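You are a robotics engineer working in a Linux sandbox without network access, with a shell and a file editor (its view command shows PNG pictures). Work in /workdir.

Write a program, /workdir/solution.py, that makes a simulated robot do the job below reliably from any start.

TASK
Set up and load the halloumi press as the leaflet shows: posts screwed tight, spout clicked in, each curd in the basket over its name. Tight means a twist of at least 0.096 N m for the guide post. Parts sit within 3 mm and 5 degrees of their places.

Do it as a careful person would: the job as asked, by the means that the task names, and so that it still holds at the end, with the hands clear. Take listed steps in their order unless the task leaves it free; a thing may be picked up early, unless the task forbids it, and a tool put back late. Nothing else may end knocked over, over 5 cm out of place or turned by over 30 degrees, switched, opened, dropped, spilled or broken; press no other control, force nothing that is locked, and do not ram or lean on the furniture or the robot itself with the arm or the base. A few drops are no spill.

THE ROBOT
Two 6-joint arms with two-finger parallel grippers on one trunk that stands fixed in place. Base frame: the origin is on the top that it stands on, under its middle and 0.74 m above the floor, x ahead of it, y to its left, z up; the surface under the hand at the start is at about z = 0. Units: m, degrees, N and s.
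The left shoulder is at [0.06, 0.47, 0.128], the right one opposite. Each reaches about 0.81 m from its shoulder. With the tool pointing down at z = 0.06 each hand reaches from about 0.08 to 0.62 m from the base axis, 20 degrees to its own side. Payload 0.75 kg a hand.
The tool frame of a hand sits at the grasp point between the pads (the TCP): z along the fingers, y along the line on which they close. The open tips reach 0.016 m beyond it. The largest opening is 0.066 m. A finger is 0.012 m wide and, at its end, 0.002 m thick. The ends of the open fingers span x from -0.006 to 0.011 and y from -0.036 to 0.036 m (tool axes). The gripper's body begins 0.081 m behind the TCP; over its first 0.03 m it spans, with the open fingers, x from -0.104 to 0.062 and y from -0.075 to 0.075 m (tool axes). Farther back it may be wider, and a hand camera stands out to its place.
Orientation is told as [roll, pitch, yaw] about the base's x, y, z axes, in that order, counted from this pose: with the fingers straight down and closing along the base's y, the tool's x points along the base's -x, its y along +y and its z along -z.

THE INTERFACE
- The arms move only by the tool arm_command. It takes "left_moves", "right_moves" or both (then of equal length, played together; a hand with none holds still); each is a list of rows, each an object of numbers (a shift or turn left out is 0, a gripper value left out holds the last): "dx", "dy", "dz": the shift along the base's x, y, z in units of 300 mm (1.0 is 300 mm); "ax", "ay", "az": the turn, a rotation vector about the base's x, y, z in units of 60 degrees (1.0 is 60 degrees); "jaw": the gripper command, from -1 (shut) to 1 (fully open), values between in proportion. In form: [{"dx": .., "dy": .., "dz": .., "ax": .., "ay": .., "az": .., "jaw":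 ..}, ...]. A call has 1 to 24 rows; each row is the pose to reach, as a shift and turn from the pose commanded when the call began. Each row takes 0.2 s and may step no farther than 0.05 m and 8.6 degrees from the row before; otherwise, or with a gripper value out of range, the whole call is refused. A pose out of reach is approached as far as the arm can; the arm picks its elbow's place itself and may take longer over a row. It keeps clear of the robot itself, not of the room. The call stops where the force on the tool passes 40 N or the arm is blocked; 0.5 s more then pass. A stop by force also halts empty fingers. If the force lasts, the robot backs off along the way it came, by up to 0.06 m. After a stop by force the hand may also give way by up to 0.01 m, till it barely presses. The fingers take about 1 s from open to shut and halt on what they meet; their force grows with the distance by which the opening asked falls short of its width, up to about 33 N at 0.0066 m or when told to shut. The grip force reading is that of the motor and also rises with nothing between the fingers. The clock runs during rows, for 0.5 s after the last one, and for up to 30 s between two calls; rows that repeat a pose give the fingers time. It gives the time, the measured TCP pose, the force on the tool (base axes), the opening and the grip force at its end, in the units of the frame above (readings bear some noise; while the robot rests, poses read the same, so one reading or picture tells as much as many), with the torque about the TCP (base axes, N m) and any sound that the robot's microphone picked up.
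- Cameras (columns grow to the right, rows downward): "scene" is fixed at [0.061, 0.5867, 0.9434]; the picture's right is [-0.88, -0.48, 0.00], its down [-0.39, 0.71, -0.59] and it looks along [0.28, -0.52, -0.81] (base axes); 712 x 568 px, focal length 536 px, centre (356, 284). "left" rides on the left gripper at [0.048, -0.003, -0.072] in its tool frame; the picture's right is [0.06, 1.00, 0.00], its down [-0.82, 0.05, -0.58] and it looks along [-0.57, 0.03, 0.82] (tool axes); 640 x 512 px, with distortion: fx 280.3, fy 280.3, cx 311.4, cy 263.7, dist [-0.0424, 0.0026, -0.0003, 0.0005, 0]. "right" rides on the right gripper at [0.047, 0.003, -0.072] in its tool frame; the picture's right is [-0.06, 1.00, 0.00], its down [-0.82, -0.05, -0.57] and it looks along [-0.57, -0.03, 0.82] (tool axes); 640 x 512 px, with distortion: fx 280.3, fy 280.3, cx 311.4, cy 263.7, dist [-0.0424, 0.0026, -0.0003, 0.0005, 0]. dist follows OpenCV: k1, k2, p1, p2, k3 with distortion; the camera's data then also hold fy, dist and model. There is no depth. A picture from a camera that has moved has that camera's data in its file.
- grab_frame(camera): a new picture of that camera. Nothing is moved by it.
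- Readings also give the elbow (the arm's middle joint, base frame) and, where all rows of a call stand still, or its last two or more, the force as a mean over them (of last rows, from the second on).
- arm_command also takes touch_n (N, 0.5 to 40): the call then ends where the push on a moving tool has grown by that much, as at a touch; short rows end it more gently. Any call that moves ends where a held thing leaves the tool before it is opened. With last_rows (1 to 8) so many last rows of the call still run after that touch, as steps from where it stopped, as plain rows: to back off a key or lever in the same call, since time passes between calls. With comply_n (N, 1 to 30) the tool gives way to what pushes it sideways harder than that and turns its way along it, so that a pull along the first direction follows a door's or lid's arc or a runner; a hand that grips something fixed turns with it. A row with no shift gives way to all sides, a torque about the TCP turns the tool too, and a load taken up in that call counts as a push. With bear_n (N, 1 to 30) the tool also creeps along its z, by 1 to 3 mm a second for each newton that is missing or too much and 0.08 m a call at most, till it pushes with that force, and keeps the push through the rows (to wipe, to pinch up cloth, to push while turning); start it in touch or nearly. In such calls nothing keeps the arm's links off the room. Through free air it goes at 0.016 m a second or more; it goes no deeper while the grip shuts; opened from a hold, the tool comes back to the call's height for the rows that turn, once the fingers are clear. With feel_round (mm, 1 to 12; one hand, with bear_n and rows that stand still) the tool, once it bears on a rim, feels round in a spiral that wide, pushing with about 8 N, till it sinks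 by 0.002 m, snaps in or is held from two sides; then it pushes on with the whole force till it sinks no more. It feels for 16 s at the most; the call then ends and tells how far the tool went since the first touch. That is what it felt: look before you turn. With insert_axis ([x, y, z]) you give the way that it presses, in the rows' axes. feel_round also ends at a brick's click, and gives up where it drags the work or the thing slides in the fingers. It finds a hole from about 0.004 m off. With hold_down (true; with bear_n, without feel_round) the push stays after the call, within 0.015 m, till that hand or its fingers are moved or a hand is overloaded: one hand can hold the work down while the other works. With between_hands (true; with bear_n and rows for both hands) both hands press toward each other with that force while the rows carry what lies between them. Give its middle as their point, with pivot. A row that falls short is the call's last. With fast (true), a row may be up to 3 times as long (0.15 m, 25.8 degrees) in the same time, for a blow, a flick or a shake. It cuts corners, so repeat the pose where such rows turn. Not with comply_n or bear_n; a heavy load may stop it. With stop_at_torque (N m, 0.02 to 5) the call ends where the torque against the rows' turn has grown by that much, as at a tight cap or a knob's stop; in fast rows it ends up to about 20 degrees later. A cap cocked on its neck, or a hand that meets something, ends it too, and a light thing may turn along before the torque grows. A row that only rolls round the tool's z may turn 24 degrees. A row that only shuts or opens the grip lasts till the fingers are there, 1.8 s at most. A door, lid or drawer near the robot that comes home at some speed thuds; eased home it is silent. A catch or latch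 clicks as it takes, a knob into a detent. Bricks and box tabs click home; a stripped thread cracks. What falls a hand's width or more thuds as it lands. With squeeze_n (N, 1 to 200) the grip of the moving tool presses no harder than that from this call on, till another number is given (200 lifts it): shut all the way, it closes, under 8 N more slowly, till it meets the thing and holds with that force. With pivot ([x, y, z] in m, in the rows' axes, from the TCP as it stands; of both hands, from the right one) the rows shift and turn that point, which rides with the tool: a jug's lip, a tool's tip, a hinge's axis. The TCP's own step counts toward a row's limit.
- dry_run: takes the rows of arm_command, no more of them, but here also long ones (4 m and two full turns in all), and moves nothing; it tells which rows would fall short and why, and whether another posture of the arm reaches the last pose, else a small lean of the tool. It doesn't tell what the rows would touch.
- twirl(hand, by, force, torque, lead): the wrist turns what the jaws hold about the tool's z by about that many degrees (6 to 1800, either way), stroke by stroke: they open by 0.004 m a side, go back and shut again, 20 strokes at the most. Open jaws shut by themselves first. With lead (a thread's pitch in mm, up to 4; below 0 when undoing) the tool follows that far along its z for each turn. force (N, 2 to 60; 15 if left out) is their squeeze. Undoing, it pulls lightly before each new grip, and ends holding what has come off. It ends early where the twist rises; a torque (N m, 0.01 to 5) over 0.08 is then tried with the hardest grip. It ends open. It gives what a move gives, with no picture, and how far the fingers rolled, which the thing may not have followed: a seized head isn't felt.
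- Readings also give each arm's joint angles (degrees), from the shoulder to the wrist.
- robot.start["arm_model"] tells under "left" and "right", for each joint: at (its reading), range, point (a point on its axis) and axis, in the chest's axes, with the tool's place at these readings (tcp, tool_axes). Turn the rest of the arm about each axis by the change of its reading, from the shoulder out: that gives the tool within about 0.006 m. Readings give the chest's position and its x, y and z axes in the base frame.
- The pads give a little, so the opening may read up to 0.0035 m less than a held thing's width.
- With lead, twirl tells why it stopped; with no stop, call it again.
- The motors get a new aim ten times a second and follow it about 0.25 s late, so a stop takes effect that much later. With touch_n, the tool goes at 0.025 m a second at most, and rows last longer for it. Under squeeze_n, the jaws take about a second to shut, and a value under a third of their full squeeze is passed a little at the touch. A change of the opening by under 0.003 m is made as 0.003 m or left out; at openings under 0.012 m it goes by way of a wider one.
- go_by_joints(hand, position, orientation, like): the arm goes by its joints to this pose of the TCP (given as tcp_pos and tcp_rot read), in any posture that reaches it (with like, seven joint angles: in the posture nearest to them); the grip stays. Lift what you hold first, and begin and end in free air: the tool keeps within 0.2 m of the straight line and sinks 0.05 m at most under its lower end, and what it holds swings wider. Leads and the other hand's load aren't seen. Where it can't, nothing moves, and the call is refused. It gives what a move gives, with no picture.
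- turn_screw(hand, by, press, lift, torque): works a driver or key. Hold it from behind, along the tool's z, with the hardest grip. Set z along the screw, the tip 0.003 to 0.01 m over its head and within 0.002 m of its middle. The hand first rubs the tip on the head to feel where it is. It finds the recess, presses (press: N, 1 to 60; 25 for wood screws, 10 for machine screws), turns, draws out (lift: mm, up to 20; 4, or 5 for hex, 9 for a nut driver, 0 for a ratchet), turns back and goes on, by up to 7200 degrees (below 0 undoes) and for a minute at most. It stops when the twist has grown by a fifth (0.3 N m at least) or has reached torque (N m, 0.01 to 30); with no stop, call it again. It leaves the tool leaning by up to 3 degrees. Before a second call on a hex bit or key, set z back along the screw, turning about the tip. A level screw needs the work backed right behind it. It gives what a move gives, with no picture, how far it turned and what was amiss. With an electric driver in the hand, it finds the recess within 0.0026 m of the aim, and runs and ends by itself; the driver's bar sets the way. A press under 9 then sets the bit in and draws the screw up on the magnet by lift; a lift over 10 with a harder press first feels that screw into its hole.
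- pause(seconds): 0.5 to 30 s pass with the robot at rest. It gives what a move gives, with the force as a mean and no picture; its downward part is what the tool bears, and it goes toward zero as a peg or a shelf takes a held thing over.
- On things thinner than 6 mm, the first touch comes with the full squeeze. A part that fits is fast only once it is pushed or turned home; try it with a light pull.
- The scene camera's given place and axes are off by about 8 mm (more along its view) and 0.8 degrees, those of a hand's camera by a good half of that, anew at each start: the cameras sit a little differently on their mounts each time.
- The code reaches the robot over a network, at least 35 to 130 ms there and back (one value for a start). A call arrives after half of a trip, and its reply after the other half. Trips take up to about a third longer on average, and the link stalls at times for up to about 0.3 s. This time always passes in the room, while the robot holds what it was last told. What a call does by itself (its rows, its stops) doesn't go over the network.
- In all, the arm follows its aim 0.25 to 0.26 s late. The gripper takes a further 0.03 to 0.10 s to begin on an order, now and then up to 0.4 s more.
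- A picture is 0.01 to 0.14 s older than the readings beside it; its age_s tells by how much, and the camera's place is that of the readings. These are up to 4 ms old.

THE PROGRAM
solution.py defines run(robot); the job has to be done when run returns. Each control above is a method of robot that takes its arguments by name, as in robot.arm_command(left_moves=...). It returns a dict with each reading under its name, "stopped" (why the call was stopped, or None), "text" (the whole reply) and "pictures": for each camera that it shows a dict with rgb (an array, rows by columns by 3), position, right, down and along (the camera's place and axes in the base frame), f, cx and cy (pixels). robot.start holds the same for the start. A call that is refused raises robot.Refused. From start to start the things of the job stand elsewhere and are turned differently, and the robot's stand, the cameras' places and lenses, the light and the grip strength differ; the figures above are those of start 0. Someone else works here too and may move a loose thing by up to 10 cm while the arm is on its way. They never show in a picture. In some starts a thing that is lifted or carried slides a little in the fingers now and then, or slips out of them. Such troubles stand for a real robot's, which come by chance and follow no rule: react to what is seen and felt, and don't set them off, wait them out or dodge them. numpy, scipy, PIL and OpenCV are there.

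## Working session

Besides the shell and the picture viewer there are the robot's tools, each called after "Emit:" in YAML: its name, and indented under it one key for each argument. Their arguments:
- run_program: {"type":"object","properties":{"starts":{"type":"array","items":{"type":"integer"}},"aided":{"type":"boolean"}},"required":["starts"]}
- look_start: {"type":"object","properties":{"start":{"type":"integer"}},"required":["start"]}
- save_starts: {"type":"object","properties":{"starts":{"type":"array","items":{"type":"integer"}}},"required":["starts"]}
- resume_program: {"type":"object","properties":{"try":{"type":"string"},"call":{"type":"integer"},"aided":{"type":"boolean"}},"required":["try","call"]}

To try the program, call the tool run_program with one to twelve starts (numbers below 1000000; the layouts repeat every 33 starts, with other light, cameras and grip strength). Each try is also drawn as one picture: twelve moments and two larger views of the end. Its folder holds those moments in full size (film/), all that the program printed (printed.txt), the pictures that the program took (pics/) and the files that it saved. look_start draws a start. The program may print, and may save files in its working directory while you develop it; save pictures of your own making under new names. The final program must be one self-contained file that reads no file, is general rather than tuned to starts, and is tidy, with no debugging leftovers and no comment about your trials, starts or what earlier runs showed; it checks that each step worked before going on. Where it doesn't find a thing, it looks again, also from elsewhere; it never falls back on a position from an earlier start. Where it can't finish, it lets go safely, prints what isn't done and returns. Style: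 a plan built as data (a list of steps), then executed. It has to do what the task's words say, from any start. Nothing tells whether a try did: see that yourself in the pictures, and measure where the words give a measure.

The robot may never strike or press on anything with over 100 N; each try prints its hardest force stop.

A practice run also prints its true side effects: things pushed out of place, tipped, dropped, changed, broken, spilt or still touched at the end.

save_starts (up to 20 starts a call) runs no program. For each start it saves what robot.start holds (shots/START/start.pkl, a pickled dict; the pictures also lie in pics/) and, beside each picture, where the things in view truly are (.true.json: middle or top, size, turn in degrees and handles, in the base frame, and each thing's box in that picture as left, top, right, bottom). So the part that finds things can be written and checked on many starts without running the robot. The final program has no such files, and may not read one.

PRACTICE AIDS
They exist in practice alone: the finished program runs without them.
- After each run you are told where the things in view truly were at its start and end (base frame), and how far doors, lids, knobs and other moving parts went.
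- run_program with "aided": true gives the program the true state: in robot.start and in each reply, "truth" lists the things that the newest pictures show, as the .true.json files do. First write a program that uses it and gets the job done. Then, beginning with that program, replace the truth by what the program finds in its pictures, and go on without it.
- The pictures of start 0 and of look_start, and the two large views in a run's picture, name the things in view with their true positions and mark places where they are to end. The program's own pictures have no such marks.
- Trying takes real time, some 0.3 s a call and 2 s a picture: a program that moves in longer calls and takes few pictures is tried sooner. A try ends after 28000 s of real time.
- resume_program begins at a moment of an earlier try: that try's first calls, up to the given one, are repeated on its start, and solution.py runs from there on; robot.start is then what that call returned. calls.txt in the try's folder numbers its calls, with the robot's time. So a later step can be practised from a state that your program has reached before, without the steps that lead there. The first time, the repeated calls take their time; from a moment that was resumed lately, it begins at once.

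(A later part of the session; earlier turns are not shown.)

```bash
cd /workdir && for s in 31 11 7 5 26 32 21 19 18; do grep "peek" runs/031_start$s/log.txt | grep curd | awk '{$1=$1};1' | sed 's/ w .*//; s/peek //; s/curd //' | awk -v s=$s '{gsub(/[\[\]]/," "); $1=$1; printf "%s%s %s(%s %s %s) ", ($2=="held"? s" "$1" ":""), $2,$3,$4,$5,$6; if($2=="away")print ""}'; done
```

```text
31 846 held 0.73(0. 0.1 0.1) open 0.32(-0.3 -0. 0.1) away 0.80(-1.2 -1.4 -0.8) 
31 920 held 0.82(-0.1 -0.2 -0.1) open 0.55(-3.2 -2.1 -0.7) away 0.61(-2.8 -1.1 -0.3) 
31 999 held 0.71(-0.9 0. 0.1) open 0.70(-2.6 -1.2 -0.6) away 0.78(-3. -1.4 -0.2) 
31 1095 held 0.90(-0.2 0.2 0.4) open 0.84(-0.2 -2.1 -0.8) away 0.93(-0.7 -2.1 -0.2) 
11 786 held 0.82(0.1 0.5 0.1) open 0.75(-0.6 0.2 -0.3) away 0.72(-1.1 -0.2 -0.1) 
11 838 held 1.00(0.3 -0. 0.) open 1.00(0.3 0.1 0.) away 1.00(0.2 0.2 -0.1) 
11 882 held 0.97(-0.1 0.5 0.1) open 0.95(0.5 0.7 -0.2) away 1.00(0.3 0.7 -0.2) 
11 951 held 0.76(1.2 0.1 0.6) open 0.74(1.3 -0.2 0.3) away 0.68(0.3 -0.9 0.2) 
11 995 held 0.98(0.1 -0. -0.1) open 1.00(0. -0. -0.2) away 1.00(-0.5 0.4 -0.2) 
11 1039 held 0.80(-0.4 0.1 0.) open 0.79(-2. 1.5 -0.6) away 0.87(-1.6 1.3 -0.4) 
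7 954 held 0.58(0.4 0.1 0.3) open 0.39(-1.7 -1.5 -0.2) away 0.76(-2.3 -2.1 -0.5) 
7 1022 held 0.72(0.4 0.8 0.7) open 0.78(-0.3 -0.1 0.2) away 0.73(-0. -0.5 0.2) 
7 1102 held 0.60(0.3 -0.1 0.4) open 0.48(-2.1 -1.7 0.1) away 0.81(-2.8 -2.3 -0.4) 
7 1191 held 0.70(-0.2 0.1 0.2) open 0.69(-0.2 0.2 0.1) away 0.86(-0.3 -0.1 0.3) 
7 1272 held 0.70(-0.3 0.1 -0.2) open 0.57(-0.3 0.2 -0.7) away 0.79(-0.7 0.2 -0.1) 
5 765 held 0.73(-0.3 -0.6 -0.3) open 0.49(0.5 -0.4 -0.) away 0.68(-0.8 -3.2 -0.5) 
5 899 held 0.81(0.3 -0.3 0.2) open 0.54(-0.8 3.4 -0.1) away 0.81(-1.3 3.5 -0.5) 
5 1029 held 0.90(-0.4 -0.3 0.3) open 1.00(-0.3 -0.4 0.3) away 1.00(-0.1 -0.7 0.3) 
5 1089 held 0.98(0.4 0.4 0.2) open 1.00(0.2 0.4 0.3) away 1.00(-0.1 -0.9 0.2) 
5 1157 held 0.87(-0.2 0.4 0.5) open 0.82(-1.9 -1.2 -0.2) away 0.85(-1.8 -1.2 -0.1) 
26 807 held 1.00(0.6 -0.7 0.3) open 0.96(1.9 0.6 -0.) away 1.00(1.8 0.6 0.1) 
26 902 held 0.92(0.1 0.7 -0.) open 1.00(0.1 0.8 0.2) away 1.00(0.2 0.6 0.1) 
26 957 held 1.00(-0.2 -0.2 0.1) open 0.99(-0. -0.3 0.1) away 1.00(-0.1 -0.3 -0.1) 
26 1028 held 0.74(0.9 -0.4 0.5) open 0.72(0.9 -0.1 -0.1) away 0.78(0.2 -1.3 -0.1) 
26 1094 held 0.75(-0.2 -0.1 0.1) open 0.77(-0.3 -0.1 0.2) away 0.81(-0.3 -0.5 0.2) 
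26 1147 held 0.98(0.1 0.6 0.2) open 0.96(0.2 0.4 0.3) away 1.00(0.3 0.3 0.1) 
26 1190 held 0.76(0.2 -0.1 0.3) open 0.82(-0.3 0.3 -0.1) away 0.80(-1.1 0.7 -0.1) 
32 947 held 0.87(-0.3 -0.7 0.3) open 0.91(0.7 -0.2 -0.4) away 0.98(0.4 0.1 -0.1) 
32 1015 held 1.00(-0.1 0. 0.1) open 0.74(-0.8 -1.1 -0.5) away 0.99(-0.7 -0.9 -0.3) 
32 1077 held 0.89(-0.1 0.2 0.) open 0.95(-0.5 0.1 -0.1) away 1.00(-0.7 0.1 0.1) 
32 1162 held 0.93(-0.5 -0.1 -0.1) open 0.98(0.1 -0.4 -0.3) away 0.99(0.1 -0.4 -0.1) 
21 771 held 0.72(0.4 0.5 0.4) open 0.63(-0.3 -0.2 0.1) away 0.73(-0.2 -0.2 0.1) 
21 840 held 0.71(0.2 -0.9 0.3) open 0.67(0.4 -0.4 0.4) away 0.68(0.1 -0.8 0.2) 
21 904 held 0.58(0. -0. -0.) open 0.49(0.4 0.4 -0.1) away 0.57(-2.6 -1.3 -0.2) 
21 972 held 0.95(0.3 1. 0.2) open 0.99(0.4 1.5 0.1) away 1.00(0.4 1.2 0.1) 
19 766 held 0.73(0.1 0.2 0.1) open 0.72(-0.1 0.3 0.1) away 0.80(0. 0.4 0.3) 
19 845 held 0.68(-0.7 -0.2 -0.7) open 0.54(3.2 -2.5 0.1) away 0.77(-3.1 0.1 -0.4) 
19 917 held 0.71(-0.4 0.3 0.4) open 0.68(-0.4 0.6 -0.3) away 0.83(-0.4 0.1 -0.) 
19 967 held 0.98(-0.7 -0.4 -0.1) open 1.00(-1. -0.7 -0.2) away 1.00(-1.3 -0.8 -0.1) 
19 1014 held 0.73(0.3 -0.2 0.2) open 0.72(0.1 0.3 -0.1) away 0.76(-0.6 0.2 -0.) 
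18 913 held 0.76(0.4 -0.4 0.4) open 0.67(0.4 -2.6 -0.5) away 0.75(0.2 -2.5 -0.2) 
18 993 held 0.69(-2.2 -0.9 -0.7) open 0.41(0.1 -0.4 -0.) away 0.72(-3.2 -2.4 -0.2) 
18 1068 held 0.74(-0.2 -0.3 -0.5) open 0.73(-0.5 -0.6 -0.4) away 0.82(-0.6 -0.8 -0.1) 
18 1121 held 0.98(0.3 0.1 0.) open 0.95(0.3 0.3 -1.) away 1.00(0.3 0.2 -0.4) 
18 1165 held 0.73(-0.5 -0.7 0.2) open 0.74(-0.5 -0.8 0.3) away 0.69(-1. -0.4 0.2) 
```

```bash
cd /workdir && wc -l src/*.py && ls runs | tail -15
```

```text
  147 src/a_base.py
  133 src/b_shapes.py
  245 src/c_sight.py
  191 src/d_arm.py
  114 src/e_calibration.py
  218 src/f_finding.py
  307 src/g_planning.py
  546 src/h_workshop.py
 1901 total
030_start26
030_start27
030_start29
030_start30
030_start31
031_start11
031_start13
031_start18
031_start19
031_start21
031_start26
031_start31
031_start32
031_start5
031_start7
```

```bash
cd /workdir && cat src/h_workshop.py
```

```text
# -------------------------------------------------------------------- looking

SURVEY = [(-15, 0.26, 0.28, -8, 0, 25), (-15, 0.40, 0.26, 8, -20, -20), (0, 0.47, 0.24, 10, 0, 0),
          (20, 0.46, 0.25, 8, 18, 25), (17, 0.37, 0.27, 0, 0, -60), (17, 0.24, 0.32, 0, 22, 0),
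          (45, 0.25, 0.28, -12, 0, -25), (49, 0.38, 0.29, 12, -22, 15), (45, 0.52, 0.28, 24, 0, -15),
          (70, 0.47, 0.26, 10, 15, 0), (75, 0.38, 0.25, -5, 0, 60), (85, 0.27, 0.29, -5, -18, 0)]
SCENERY = ("board", "leaflet", "slate")
PATCHES = np.array([(x, y, 0) for x in (0.15, 0.4, 0.65) for y in (-0.5, -0.25, 0, 0.25, 0.5)])
PATCH = np.array([(x, y, 0.03) for x in (-0.1, 0, 0.1) for y in (-0.1, 0, 0.1)])
NEARBY = dict(x=5, y=5, z=3, yaw=4)
PUSHED = dict(x=12, y=12, z=3, yaw=8)
ASKEW = dict(x=4, y=4, z=4, roll=5, pitch=5, yaw=2)
PERCHED = dict(x=7, y=7, z=7, roll=12, pitch=12, yaw=4)
FIT_DOUBT = dict(x=1.5, y=1.5, z=1.5, roll=0.5, pitch=0.5, yaw=1.5)


class Table:
    """The two arms, and what their cameras have shown of the things on the table."""

    def __init__(self, robot):
        self.arms, self.things, self.names = [Arm(robot, hand) for hand in HANDS], [], {}

    def all_of(self, kind):
        return [thing for thing in self.things if thing.kind == kind]

    def others(self, thing):
        return [other for other in self.things if other is not thing and not other.lost]

    def relief(self, without=None):
        return Relief([thing for thing in self.things if thing is not without])

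    @property
    def board(self):
        return self.all_of("board")[0]

    def go(self, arm, goal):
        for path in route(arm, goal, self.relief(arm.cargo)):
            arm.follow(path)

    def park(self, arm):
        if np.abs(arm.q - stance(arm, *PARKED)).max() > 8 * DEG:
            self.go(arm, stance(arm, *PARKED))

    def travel(self, arm, goal):
        """Parks the other arm and takes this one to these joint angles."""
        self.park(self.arms[arm is self.arms[0]])
        self.go(arm, goal)

    def look_at(self, points, count, distance, facing=UP):
        """Pictures of the points from up to so many sides."""
        views = []
        for arm, q in viewpoints(self.arms, points, self.relief(), count, distance, facing):
            with contextlib.suppress(Trouble):
                self.travel(arm, q)
                if arm.jaw < WIDEST:
                    arm.grip(WIDEST)
                views.append(arm.look())
        if not views:
            raise Trouble("no hand can get a look")
        return views

    def look_over(self, swing):
        """Pictures of the whole table from above, taken with the waists swung so many degrees inward."""
        views = []
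        for arm in self.arms:
            arm.follow(np.linspace(arm.q, stance(arm, *PARKED)))
        for arm in self.arms:
            for inward, *place in SURVEY:
                arm.follow(np.linspace(arm.q, stance(arm, inward + swing, *place)))
                views.append(arm.look())
            arm.follow(np.linspace(arm.q, stance(arm, *PARKED)))
        return views

    def survey(self):
        """Calibrates the arms by pictures of the table and finds all the things."""
        views = []
        for swing in (0, -9):
            views += self.look_over(swing)
            if calibrate(self.arms, views) < 0.6:
                for arm in self.arms:
                    learn_table_tint(arm, [view for view in views if view.arm is arm])
                self.things = find_things(views, dict.fromkeys(SCENERY, 1), [])
                if self.all_of("board") and self.all_of("leaflet"):
                    break
        else:
            raise Defeat("the board and the leaflet can't be made out")
        self.things += find_things(views, {kind: LOOKS[kind].count for kind in HANDLING}, self.things)
        for kind in HANDLING:
            for _ in range(LOOKS[kind].count - len(self.all_of(kind))):
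                self.things.append(Thing(kind, self.board.pose, lost=True))
                self.search_table(self.things[-1])

    def read_name_pair(self, pair, count):
        """Reads two names on the board's front by the colour of their letters."""
        patches = {y: name_patch(self.board, y) for y in pair}
        points = np.vstack([patch[::12, ::20].reshape(-1, 3) for patch in patches.values()])
        front, bodies = -self.board.pose[:3, 0], [(thing.shape, thing.pose) for thing in self.others(None)]
        views = self.look_at(points, count, 0.16, front)
        for y, patch in patches.items():
            inks = [redness_of_ink(patch, view) for view in views if view.shows(patch)[1].all()
                    and view.hidden(patch[::6, ::6].reshape(-1, 3) + front * MM, bodies).mean() < 0.15]
            if inks:
                self.names[y] = "chilli" if np.mean(inks) > 0.25 else "mint" if np.mean(inks) < -0.2 else "plain"

    def read_names(self):
        """Reads the names, and looks again at them and at the curds till the two agree."""
        curds = self.all_of("curd")
        for count in (1, 3, 5):
            for pair in (RING_Y[:2], RING_Y[2:]):
                self.read_name_pair(pair, count)
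            for curd in (curd for curd in curds if count > 1 and not curd.lost):
                curd.flavour = flavour_of(curd, self.look_at(curd.marks, count - 1, 0.16), self.others(curd))
            if sorted(self.names.values()) == sorted(curd.flavour for curd in curds):
                return
        raise Defeat("the names don't match the curds that are seen")

    def search_table(self, thing):
        """Looks for a lost thing round its last place, and then all over the table."""
        last = thing.centre * [1, 1, 0]
        for middle in [last, *PATCHES[norm(PATCHES - last).argsort()]]:
            with contextlib.suppress(Trouble):
                views = self.look_at(middle + PATCH, 4, 0.24)
                area = (middle[:2] + [[-0.2], [0.2]]).clip(*TABLE_TOP)
                for found in find_things(views, {thing.kind: 1}, self.others(thing), area):
                    thing.pose, thing.flavour = found.pose, thing.flavour or found.flavour
                    thing.lost = thing.placed = False
                    return

    def find_again(self, thing):
        thing.lost = not self.refit(thing, self.look_at(thing.marks, 2, 0.18), [PUSHED, PERCHED], 0.65)
        if thing.lost:
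            self.search_table(thing)
        if thing.lost:
            raise Defeat(f"a {thing.kind} isn't found")

    def refit(self, thing, views, plays, least=0.5):
        """Fits the thing anew within those plays, if it then has at least that merit. Tells whether it has."""
        others = self.others(thing)
        frame = dict(axes=about_z(heading(thing.pose)), pivot=thing.pose[:3, :3] @ thing.shape.centre)
        doubt, *plays = [spread_of(**play | dict(yaw=play["yaw"] * thing.turns), **frame)
                         for play in ({name: FIT_DOUBT[name] for name in plays[0]}, *plays)]
        T, found = best_fit(thing.shape, thing.pose, views, doubt, plays, others)
        if merit_of(Thing(thing.kind, T), found, views, others) < least:
            return False
        thing.pose = T
        return True

    def board_shift(self, views, without=None, **play):
        """How far from its known pose these pictures show the board, with the parts on it."""
        board, play = self.board, play or dict(x=5, y=5, z=3)
        parts = [board] + [thing for thing in self.others(without) if thing.placed]
        pivot = np.mean([view.tool[:3, 3] for view in views], 0) - board.pose[:3, 3]
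        T, found = best_fit(Assembly(parts), board.pose, views, spread_of(1.5, 1.5, 1.5, 0.1, 0.1, 0.3, pivot=pivot),
                            [spread_of(**play, pivot=pivot)], [thing for thing in self.others(None) if thing not in parts])
        if found < 0.45:
            raise Trouble("the board isn't where it was")
        return T @ inverse(board.pose)

    def move_board(self, shift):
        """Moves the board's pose, and those of the parts on it, by as much of the shift as lies along the table."""
        before, moved = self.board.pose, shift @ self.board.pose
        self.board.pose = pose(moved[:3, 3] * [1, 1, 0], about_z(heading(moved)))
        for thing in self.things:
            if thing.placed:
                thing.pose = self.board.pose @ inverse(before) @ thing.pose

    def locate_board(self):
        """Looks at the board from end to end, for it may have been pushed; in need, from farther off."""
        views = []
        for y in (STUD_Y, -STUD_Y):
            points = np.array([(x, y * share, DECK + 5) for x in (FRONT, -FRONT) for share in (0, 0.5, 1.1)]) * MM
            views += self.look_at(apply(self.board.pose, points), 1, 0.2)
        try:
            self.move_board(self.board_shift(views, x=20, y=20, yaw=6))
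        except Trouble:
            views += self.look_at(self.board.centre + PATCH, 4, 0.3)
            for found in find_things(views, {"board": 1}, []):
                self.move_board(found.pose @ inverse(self.board.pose))
        self.move_board(self.board_shift(views, x=3, y=3, z=2, yaw=1))


# ------------------------------------------------------------------- handling

SLIDES = [dict(x=4, z=4, pitch=10), dict(x=5, y=2, z=5, roll=5, pitch=10, yaw=5), dict(x=14, z=14, pitch=30)]
DODGES = np.array([(0, 0, 0), (0, 0, 0), (0, 1, 0), (0, -1, 0), (1.5, 0, 0), (-1.5, 0, 0)]) * MM
TIGHT = 0.096
MOST_TURNING = 9 * 360
HARDEST_PRESS = 50


class Hands(Table):
    """What the hands do with the things.

    While fingers are round a thing, busy holds their arm and the opening that frees it.
    While a thing is off its support, carried holds its leg and a copy of it as it stood.
    """

    def __init__(self, robot):
        super().__init__(robot)
        self.busy, self.carried = None, None

    def fit_in_hand(self, leg, view):
        """Finds how the held thing lies in the fingers, where it may have slid."""
        arm, thing = leg.arm, leg.arm.cargo
        frame = dict(axes=arm.tool[:3, :3], pivot=apply(arm.tool, leg.grasp.pinch) - thing.pose[:3, 3])
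        T, found = best_fit(thing.shape, thing.pose, [view], spread_of(1, 0.5, 1, 0.3, 0.4, 0.3, **frame),
                            [spread_of(**slide, **frame) for slide in SLIDES], self.others(thing))
        if found > 0.55:
            thing.pose = T
            arm.hold(thing)
        if not arm.holding or (leg.final and found <= 0.55):
            arm.balk(f"the {thing.kind} isn't seen in its fingers")

    def sight(self, arm, thing):
        """Checks from where the hand is that the thing is still there, and corrects its pose."""
        thing.lost = not self.refit(thing, [arm.look()], [NEARBY], 0.35 if thing.placed else 0.5)
        if thing.lost:
            raise Trouble(f"the {thing.kind} isn't where it was")
        return thing.pose

    def approach(self, arm, T, opening):
        self.travel(arm, backward(arm.shoulder, standoff(T)))
        arm.grip(opening, squeeze_n=FULL_SQUEEZE)

    def close_on(self, arm, thing, width):
        arm.grip(0, squeeze_n=HANDLING[thing.kind].squeeze)
        thing.lost = not -3.5 * MM < arm.opening - width < 2 * MM
        if thing.lost:
            raise Trouble(f"the fingers didn't close on the {thing.kind}")

    def take(self, thing, leg):
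        arm, grasp, handling = leg.arm, leg.grasp, HANDLING[thing.kind]
        self.approach(arm, thing.pose @ grasp.tool, grasp.opening)
        T = self.sight(arm, thing) @ grasp.tool
        near = nudged(T, 0.42 * twist_between(T, standoff(T)))
        self.busy = arm, grasp.opening
        arm.glide(near, 0.5)
        arm.settle(near, grasp.pinch)
        T = self.sight(arm, thing) @ grasp.tool
        arm.glide(shifted(T, 1.5 * MM * UP), 0.25)
        arm.settle(T, grasp.pinch, MM)
        self.close_on(arm, thing, grasp.width)
        self.carried = leg, replace(thing)
        arm.hold(thing)
        arm.held[1, 3] -= apply(arm.held @ grasp.tool, grasp.pinch)[1]
        rise = handling.gates[0] * MM + HOVER if thing.placed else LIFT
        arm.load, arm.clicked, thing.placed = handling.weight, False, False
        arm.glide(shifted(arm.tool, rise * UP), 0.3)
        self.fit_in_hand(leg, arm.look())

    def lower(self, arm, seat, way, foot, end, arc):
        """Lowers the tool in small, well centred steps till it is so far above the seat, or is held up. Gives its height."""
        height = aim = -arm.miss(seat, foot)[2]
        while height > end + 0.7 * MM:
            aim = max(aim - 4 * MM, end) if aim > end else aim - 2 * MM
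            for _ in range(3 if aim > end else 1):
                arm.inch(shifted(seat, aim * way), foot, arc, free=False)
                if norm(arm.miss(shifted(seat, aim * way), foot)[:2]) < 0.9 * MM:
                    break
            before, height = height, -arm.miss(seat, foot)[2]
            if height - aim > (4.5 if before - height < 0.8 * MM else 8) * MM:
                break
        return height

    def aim(self, leg):
        """Looks at the held thing and the board at once. Gives the target as this arm has to take it."""
        view = leg.arm.look()
        self.fit_in_hand(leg, view)
        return self.board_shift([view]) @ leg.target if leg.final else leg.target

    def descend(self, leg, target, gates, way):
        """Takes the held thing down through the gates to the target. Tells whether it got there."""
        arm, handling = leg.arm, HANDLING[leg.arm.cargo.kind]
        seat, foot, arc = target @ inverse(arm.held), arm.held[:3, 3], min(1.2 * DEG, 1.2 * MM / arm.cargo.shape.radius)
        for gate, end in zip(gates, [*gates[1:], 0]):
            arm.settle(shifted(seat, gate * way), foot, (0.6 if leg.final else 2) * MM, arc)
            height = self.lower(arm, seat, way, foot, end, arc)
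            if height > end + (handling.slack if leg.final else 12) * MM:
                arm.glide(shifted(seat, (gates[0] + HOVER) * way), 0.25)
                return False
        if leg.final and not handling.guided:
            arm.settle(shifted(seat, (max(height, 0) + 0.5 * MM) * way), foot, 0.7 * MM, arc)
        return True

    def bring(self, leg):
        """Carries the held thing to its target and lowers it there; where it is held up, a little to one side."""
        arm, kind = leg.arm, leg.arm.cargo.kind
        gates = np.array(HANDLING[kind].gates if leg.final else [6]) * MM
        way = UP + HANDLING[kind].slant * leg.target[:3, 0]
        self.travel(arm, backward(arm.shoulder, shifted(leg.target, (gates[0] + HOVER) * way) @ inverse(arm.held)))
        if not any(self.descend(leg, self.aim(leg) @ pose(aside), gates, way) for aside in DODGES):
            raise Trouble(f"the {kind} doesn't go down into its place")

    def let_go(self):
        """Opens the fingers and draws the hand back, by the first way that is within its reach."""
        arm, opening = self.busy
        arm.load, arm.cargo, self.carried = 0.0, None, None
        arm.relax()
        arm.grip(opening)
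        self.busy = None
        for shift in ((standoff(arm.tool) - arm.tool)[:3, 3], -STANDOFF * arm.tool[:3, 2], 0.4 * STANDOFF * UP):
            if arm.line(arm.tool, shifted(arm.tool, shift)) is not None:
                return arm.glide(shifted(arm.tool, shift), 0.3)

    def set_down(self, leg, origin):
        """Lifts the held thing clear and sets it down on the table: where it was taken, or else on a free spot."""
        arm, relief = leg.arm, self.relief(leg.arm.cargo)
        if not np.isfinite(relief.crowding(arm, arm.q[None], arm.opening, arm.cargo_skin)):
            with contextlib.suppress(Trouble):
                arm.glide(shifted(arm.tool, (HANDLING[origin.kind].gates[0] * MM + HOVER) * UP), 0.25)
        back = [replace(leg, target=origin.pose, final=False)] * (not origin.placed)
        for way in back + ways_down(leg, origin.kind, free_spots(origin.kind, relief), relief)[:2]:
            with contextlib.suppress(Trouble):
                if arm.holding:
                    return self.bring(way)
        raise Trouble(f"the {origin.kind} can't be set down")

    def free_hands(self):
        """Sets down what is held and draws the hand back. What has slipped out is to be looked for under it."""
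        if self.carried:
            leg, origin = self.carried
            if leg.arm.holding:
                self.set_down(leg, origin)
            else:
                thing, below = leg.arm.cargo, leg.arm.tool[:3, 3] * [1, 1, 0]
                ends = [end for end in (origin, replace(origin, pose=leg.target, placed=leg.final))
                        if norm((end.centre - below)[:2]) < 0.06]
                end = (*ends, Thing(thing.kind, shifted(LOOKS[thing.kind].rest, below)))[0]
                thing.pose, thing.placed, thing.lost = end.pose, end.placed, True
        if self.busy:
            self.let_go()

    def carry_to(self, thing, goal, click):
        """Takes the thing to the goal on the board, by way of other spots where no one grasp serves."""
        for _ in range(4):
            relief = self.relief(thing)
            leg = first_leg(self.arms, thing, goal, relief)
            if leg.cost > 3 * COST_OF_A_LEG:
                leg = first_leg(self.arms, thing, goal, relief, free_spots(thing.kind, relief))
            if leg.arm is None:
                break
            self.take(thing, leg)
            self.bring(leg)
            if leg.final and click:
                leg.arm.press(HARDEST_PRESS)
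                if not leg.arm.clicked:
                    raise Trouble(f"the {thing.kind} doesn't click in")
            thing.placed = leg.final
            if leg.final:
                return
            self.let_go()
        raise Trouble(f"no hand can bring the {thing.kind} to its place")

    def rehearse(self, arm, post, stroke, stretches):
        """Makes the stroke with open fingers. Gives it so corrected that the post keeps its place
        between them, and for each stretch the twist that is no more than the joints' friction."""
        arm.settle(shifted(stroke[0], self.sight(arm, post)[:3, 3]), STROKE_PINCH)
        seen, idle = [self.sight(arm, post)[:3, 3]], []
        path = backward(arm.shoulder, shifted(stroke, seen[0]))
        for stretch in stretches:
            arm.drive(path[stretch], relax=False)
            idle.append(arm.twist)
            seen.append(self.sight(arm, post)[:3, 3])
        arm.follow(path[::-1])
        drift = np.polynomial.polynomial.polyfit([0] + [stretch[-1] for stretch in stretches], seen, 2)
        drift = np.polynomial.polynomial.polyval(np.arange(len(stroke)), drift).T
        return shifted(stroke, drift - drift[0]), idle

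    def screw(self, post):
        """Turns the post on its stud, stroke by stroke, till it keeps resisting with more than the twist that is asked."""
        arm, stroke = best_stroke(self.arms, pose(post.pose[:3, 3]), self.relief(post))
        sweep, resisted = (len(stroke) - 1) * STROKE_STEP, []
        stretches = np.array_split(np.arange(1, len(stroke)), max(round(sweep / 35), 2))
        self.approach(arm, shifted(stroke[0], post.pose[:3, 3]), STROKE_OPENING)
        self.busy = arm, STROKE_OPENING
        stroke, idle = self.rehearse(arm, post, stroke, stretches)
        for _ in range(MOST_TURNING // sweep):
            tools = shifted(stroke, self.sight(arm, post)[:3, 3])
            path = backward(arm.shoulder, tools)
            arm.settle(tools[0], STROKE_PINCH)
            self.close_on(arm, post, POST_WIDTH * MM)
            for stretch, friction in zip(stretches, idle):
                arm.drive(path[stretch], free=False, relax=False)
                resisted.append(arm.twist - friction > TIGHT)
                if sum(resisted[-4:]) >= 3:
                    return
            arm.grip(STROKE_OPENING)
            arm.follow(path[::-1])
        raise Trouble("the post doesn't get tight")

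    def stand_down(self):
        """Lets go of what is held and parks both arms, as far as that can be done."""
        for action in (self.free_hands, self.free_hands, *[functools.partial(self.park, arm) for arm in self.arms]):
            with contextlib.suppress(Trouble):
                action()


# ------------------------------------------------------------------- the steps

ALLOWED_SHIFT, ALLOWED_TURN = 3 * MM, 5 * DEG
SHARES = (0.75, 0.8, 0.85, 0.9, 0.95, 1, 1, 1, 1, 1)


@dataclass(frozen=True)
class Step:
    """A part, its seat and heading on the board in millimetres and degrees, how it is made fast there,
    and the steps whose parts it covers."""
    kind: str
    seat: tuple
    yaw: float = 0.0
    fastening: str = ""
    covers: tuple = ()

    def __str__(self):
        return f"the {self.kind} at {self.seat[1]:+.0f} mm along the board"

    def place(self, board):
        return board.pose @ pose(np.array(self.seat) * MM, about_z(self.yaw * DEG))


def misfit(thing, place):
    """How far the thing is from the place, as a share of what the task allows.
    A shift that its guides or its support rule out is likely an error of sight, and counts for less."""
    miss, sideways = inverse(place) @ thing.pose, 0.7 if HANDLING[thing.kind].guided else 1
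    shift = apply(miss, thing.shape.centre) - thing.shape.centre
    shift *= [sideways, sideways, 1 if shift[2] > 0 else 0.5]
    return max(norm(shift) / ALLOWED_SHIFT, max(lean(miss), np.arcsin(abs(miss[1, 0])) * thing.turns) / ALLOWED_TURN)


class Workshop(Hands):
    """Does the steps and checks them."""

    def __init__(self, robot):
        super().__init__(robot)
        self.parts, self.seated = {}, set()

    def choose(self, step):
        """The part that suits the step and is the easiest to bring."""
        flavour = self.names[step.seat[1]] if step.kind == "curd" else ""
        loose = [thing for thing in self.all_of(step.kind) if thing not in self.parts.values() and thing.flavour == flavour]
        goal = step.place(self.board)
        return min(loose, key=lambda thing: (first_leg(self.arms, thing, goal, self.relief(thing)).cost,
                                             abs(thing.centre[1])))

    def goal(self, step):
        """The step's place; for a part that stands free on another, halfway between that and the other's middle."""
        place = step.place(self.board)
        for below in step.covers if not HANDLING[step.kind].guided else ():
            place = shifted(place, (self.parts[below].centre - place[:3, 3]) * [0.5, 0.5, 0])
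        return place

    def tighten(self, step):
        """Screws the post down. That may walk the board, which is looked at anew."""
        post = self.parts[step]
        try:
            self.screw(post)
        finally:
            walk, post.pose = (post.pose - step.place(self.board))[:3, 3], step.place(self.board)
            self.move_board(pose(walk))
        self.seated.add(step)
        self.let_go()
        self.locate_board()

    def measure(self, step, count):
        """The misfit of the step's part, against the board, in pictures from so many sides."""
        thing = self.parts[step]
        views = self.look_at(replace(thing, pose=step.place(self.board)).marks, count, 0.16)
        self.move_board(self.board_shift(views, thing))
        for view in views:
            view.stand_at(inverse(self.board_shift([view], thing)) @ view.tool)
        thing.pose = step.place(self.board)
        thing.lost = not self.refit(thing, views, [ASKEW, PERCHED])
        return np.inf if thing.lost else misfit(thing, step.place(self.board))

    def fit(self, step, share):
        """Places and fastens the step's part unless that is done, and checks it to this share of what is allowed."""
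        for thing in self.all_of(step.kind):
            if thing.lost:
                self.find_again(thing)
        thing = self.parts[step] = self.parts.get(step) or self.choose(step)
        for below in step.covers if not thing.placed else ():
            self.complete(below, SHARES[3:])
        if not thing.placed or not (step in self.seated or step.fastening == "screw"):
            self.seated.discard(step)
            self.carry_to(thing, self.goal(step), step.fastening == "click")
            if step.fastening != "screw":
                self.seated.add(step)
            self.let_go()
        if step not in self.seated:
            self.tighten(step)
        if all(self.measure(step, count) > share for count in (2, 4)):
            if not step.fastening:
                self.seated.discard(step)
            raise Trouble(f"the {thing.kind} doesn't sit in its place")

    def complete(self, step, shares=SHARES):
        """Does the step. After trouble it frees the hands, looks at the board anew and tries again."""
        trouble = None
        for share in shares:
            try:
                if trouble:
                    self.free_hands()
                    self.locate_board()
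                return self.fit(step, share)
            except Trouble as reason:
                trouble = reason
        raise Defeat(trouble)


# ------------------------------------------------------------------- the plan

def layer(kind, height, below=None):
    """A step for each of the board's rings, each one covering that of the layer below."""
    return [Step(kind, (0, y, height), covers=(below[i],) if below else ()) for i, y in enumerate(RING_Y)]


BEAM_SEAT = DECK + BASKET_FLOOR + CURD_HEIGHT + FOLLOWER_HEIGHT
BASKETS = layer("basket", DECK)
CURDS = layer("curd", DECK + BASKET_FLOOR, BASKETS)
FOLLOWERS = layer("follower", DECK + BASKET_FLOOR + CURD_HEIGHT, CURDS)
PLAN = [
    *[Step("post", (0, y, DECK), fastening="screw") for y in (STUD_Y, -STUD_Y)],
    Step("cup", CUP_SEAT),
    Step("spout", CRADLE_SEAT, 180, "click"),
    *BASKETS,
    *CURDS,
    *FOLLOWERS,
    Step("beam", (0, 0, BEAM_SEAT), covers=tuple(FOLLOWERS)),
    *[Step("weight", (0, y, BEAM_SEAT + BEAM_TOP)) for y in (PEG_Y, -PEG_Y)],
]


def run(robot):
    shop, left = Workshop(robot), list(PLAN)
    try:
        shop.survey()
        shop.read_names()
        while left:
            shop.complete(left[0])
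            left.pop(0)
    except (Trouble, Defeat) as reason:
        print(f"Stopped, for {reason}. Not done: {'; '.join(map(str, left))}.")
    finally:
        shop.stand_down()
```

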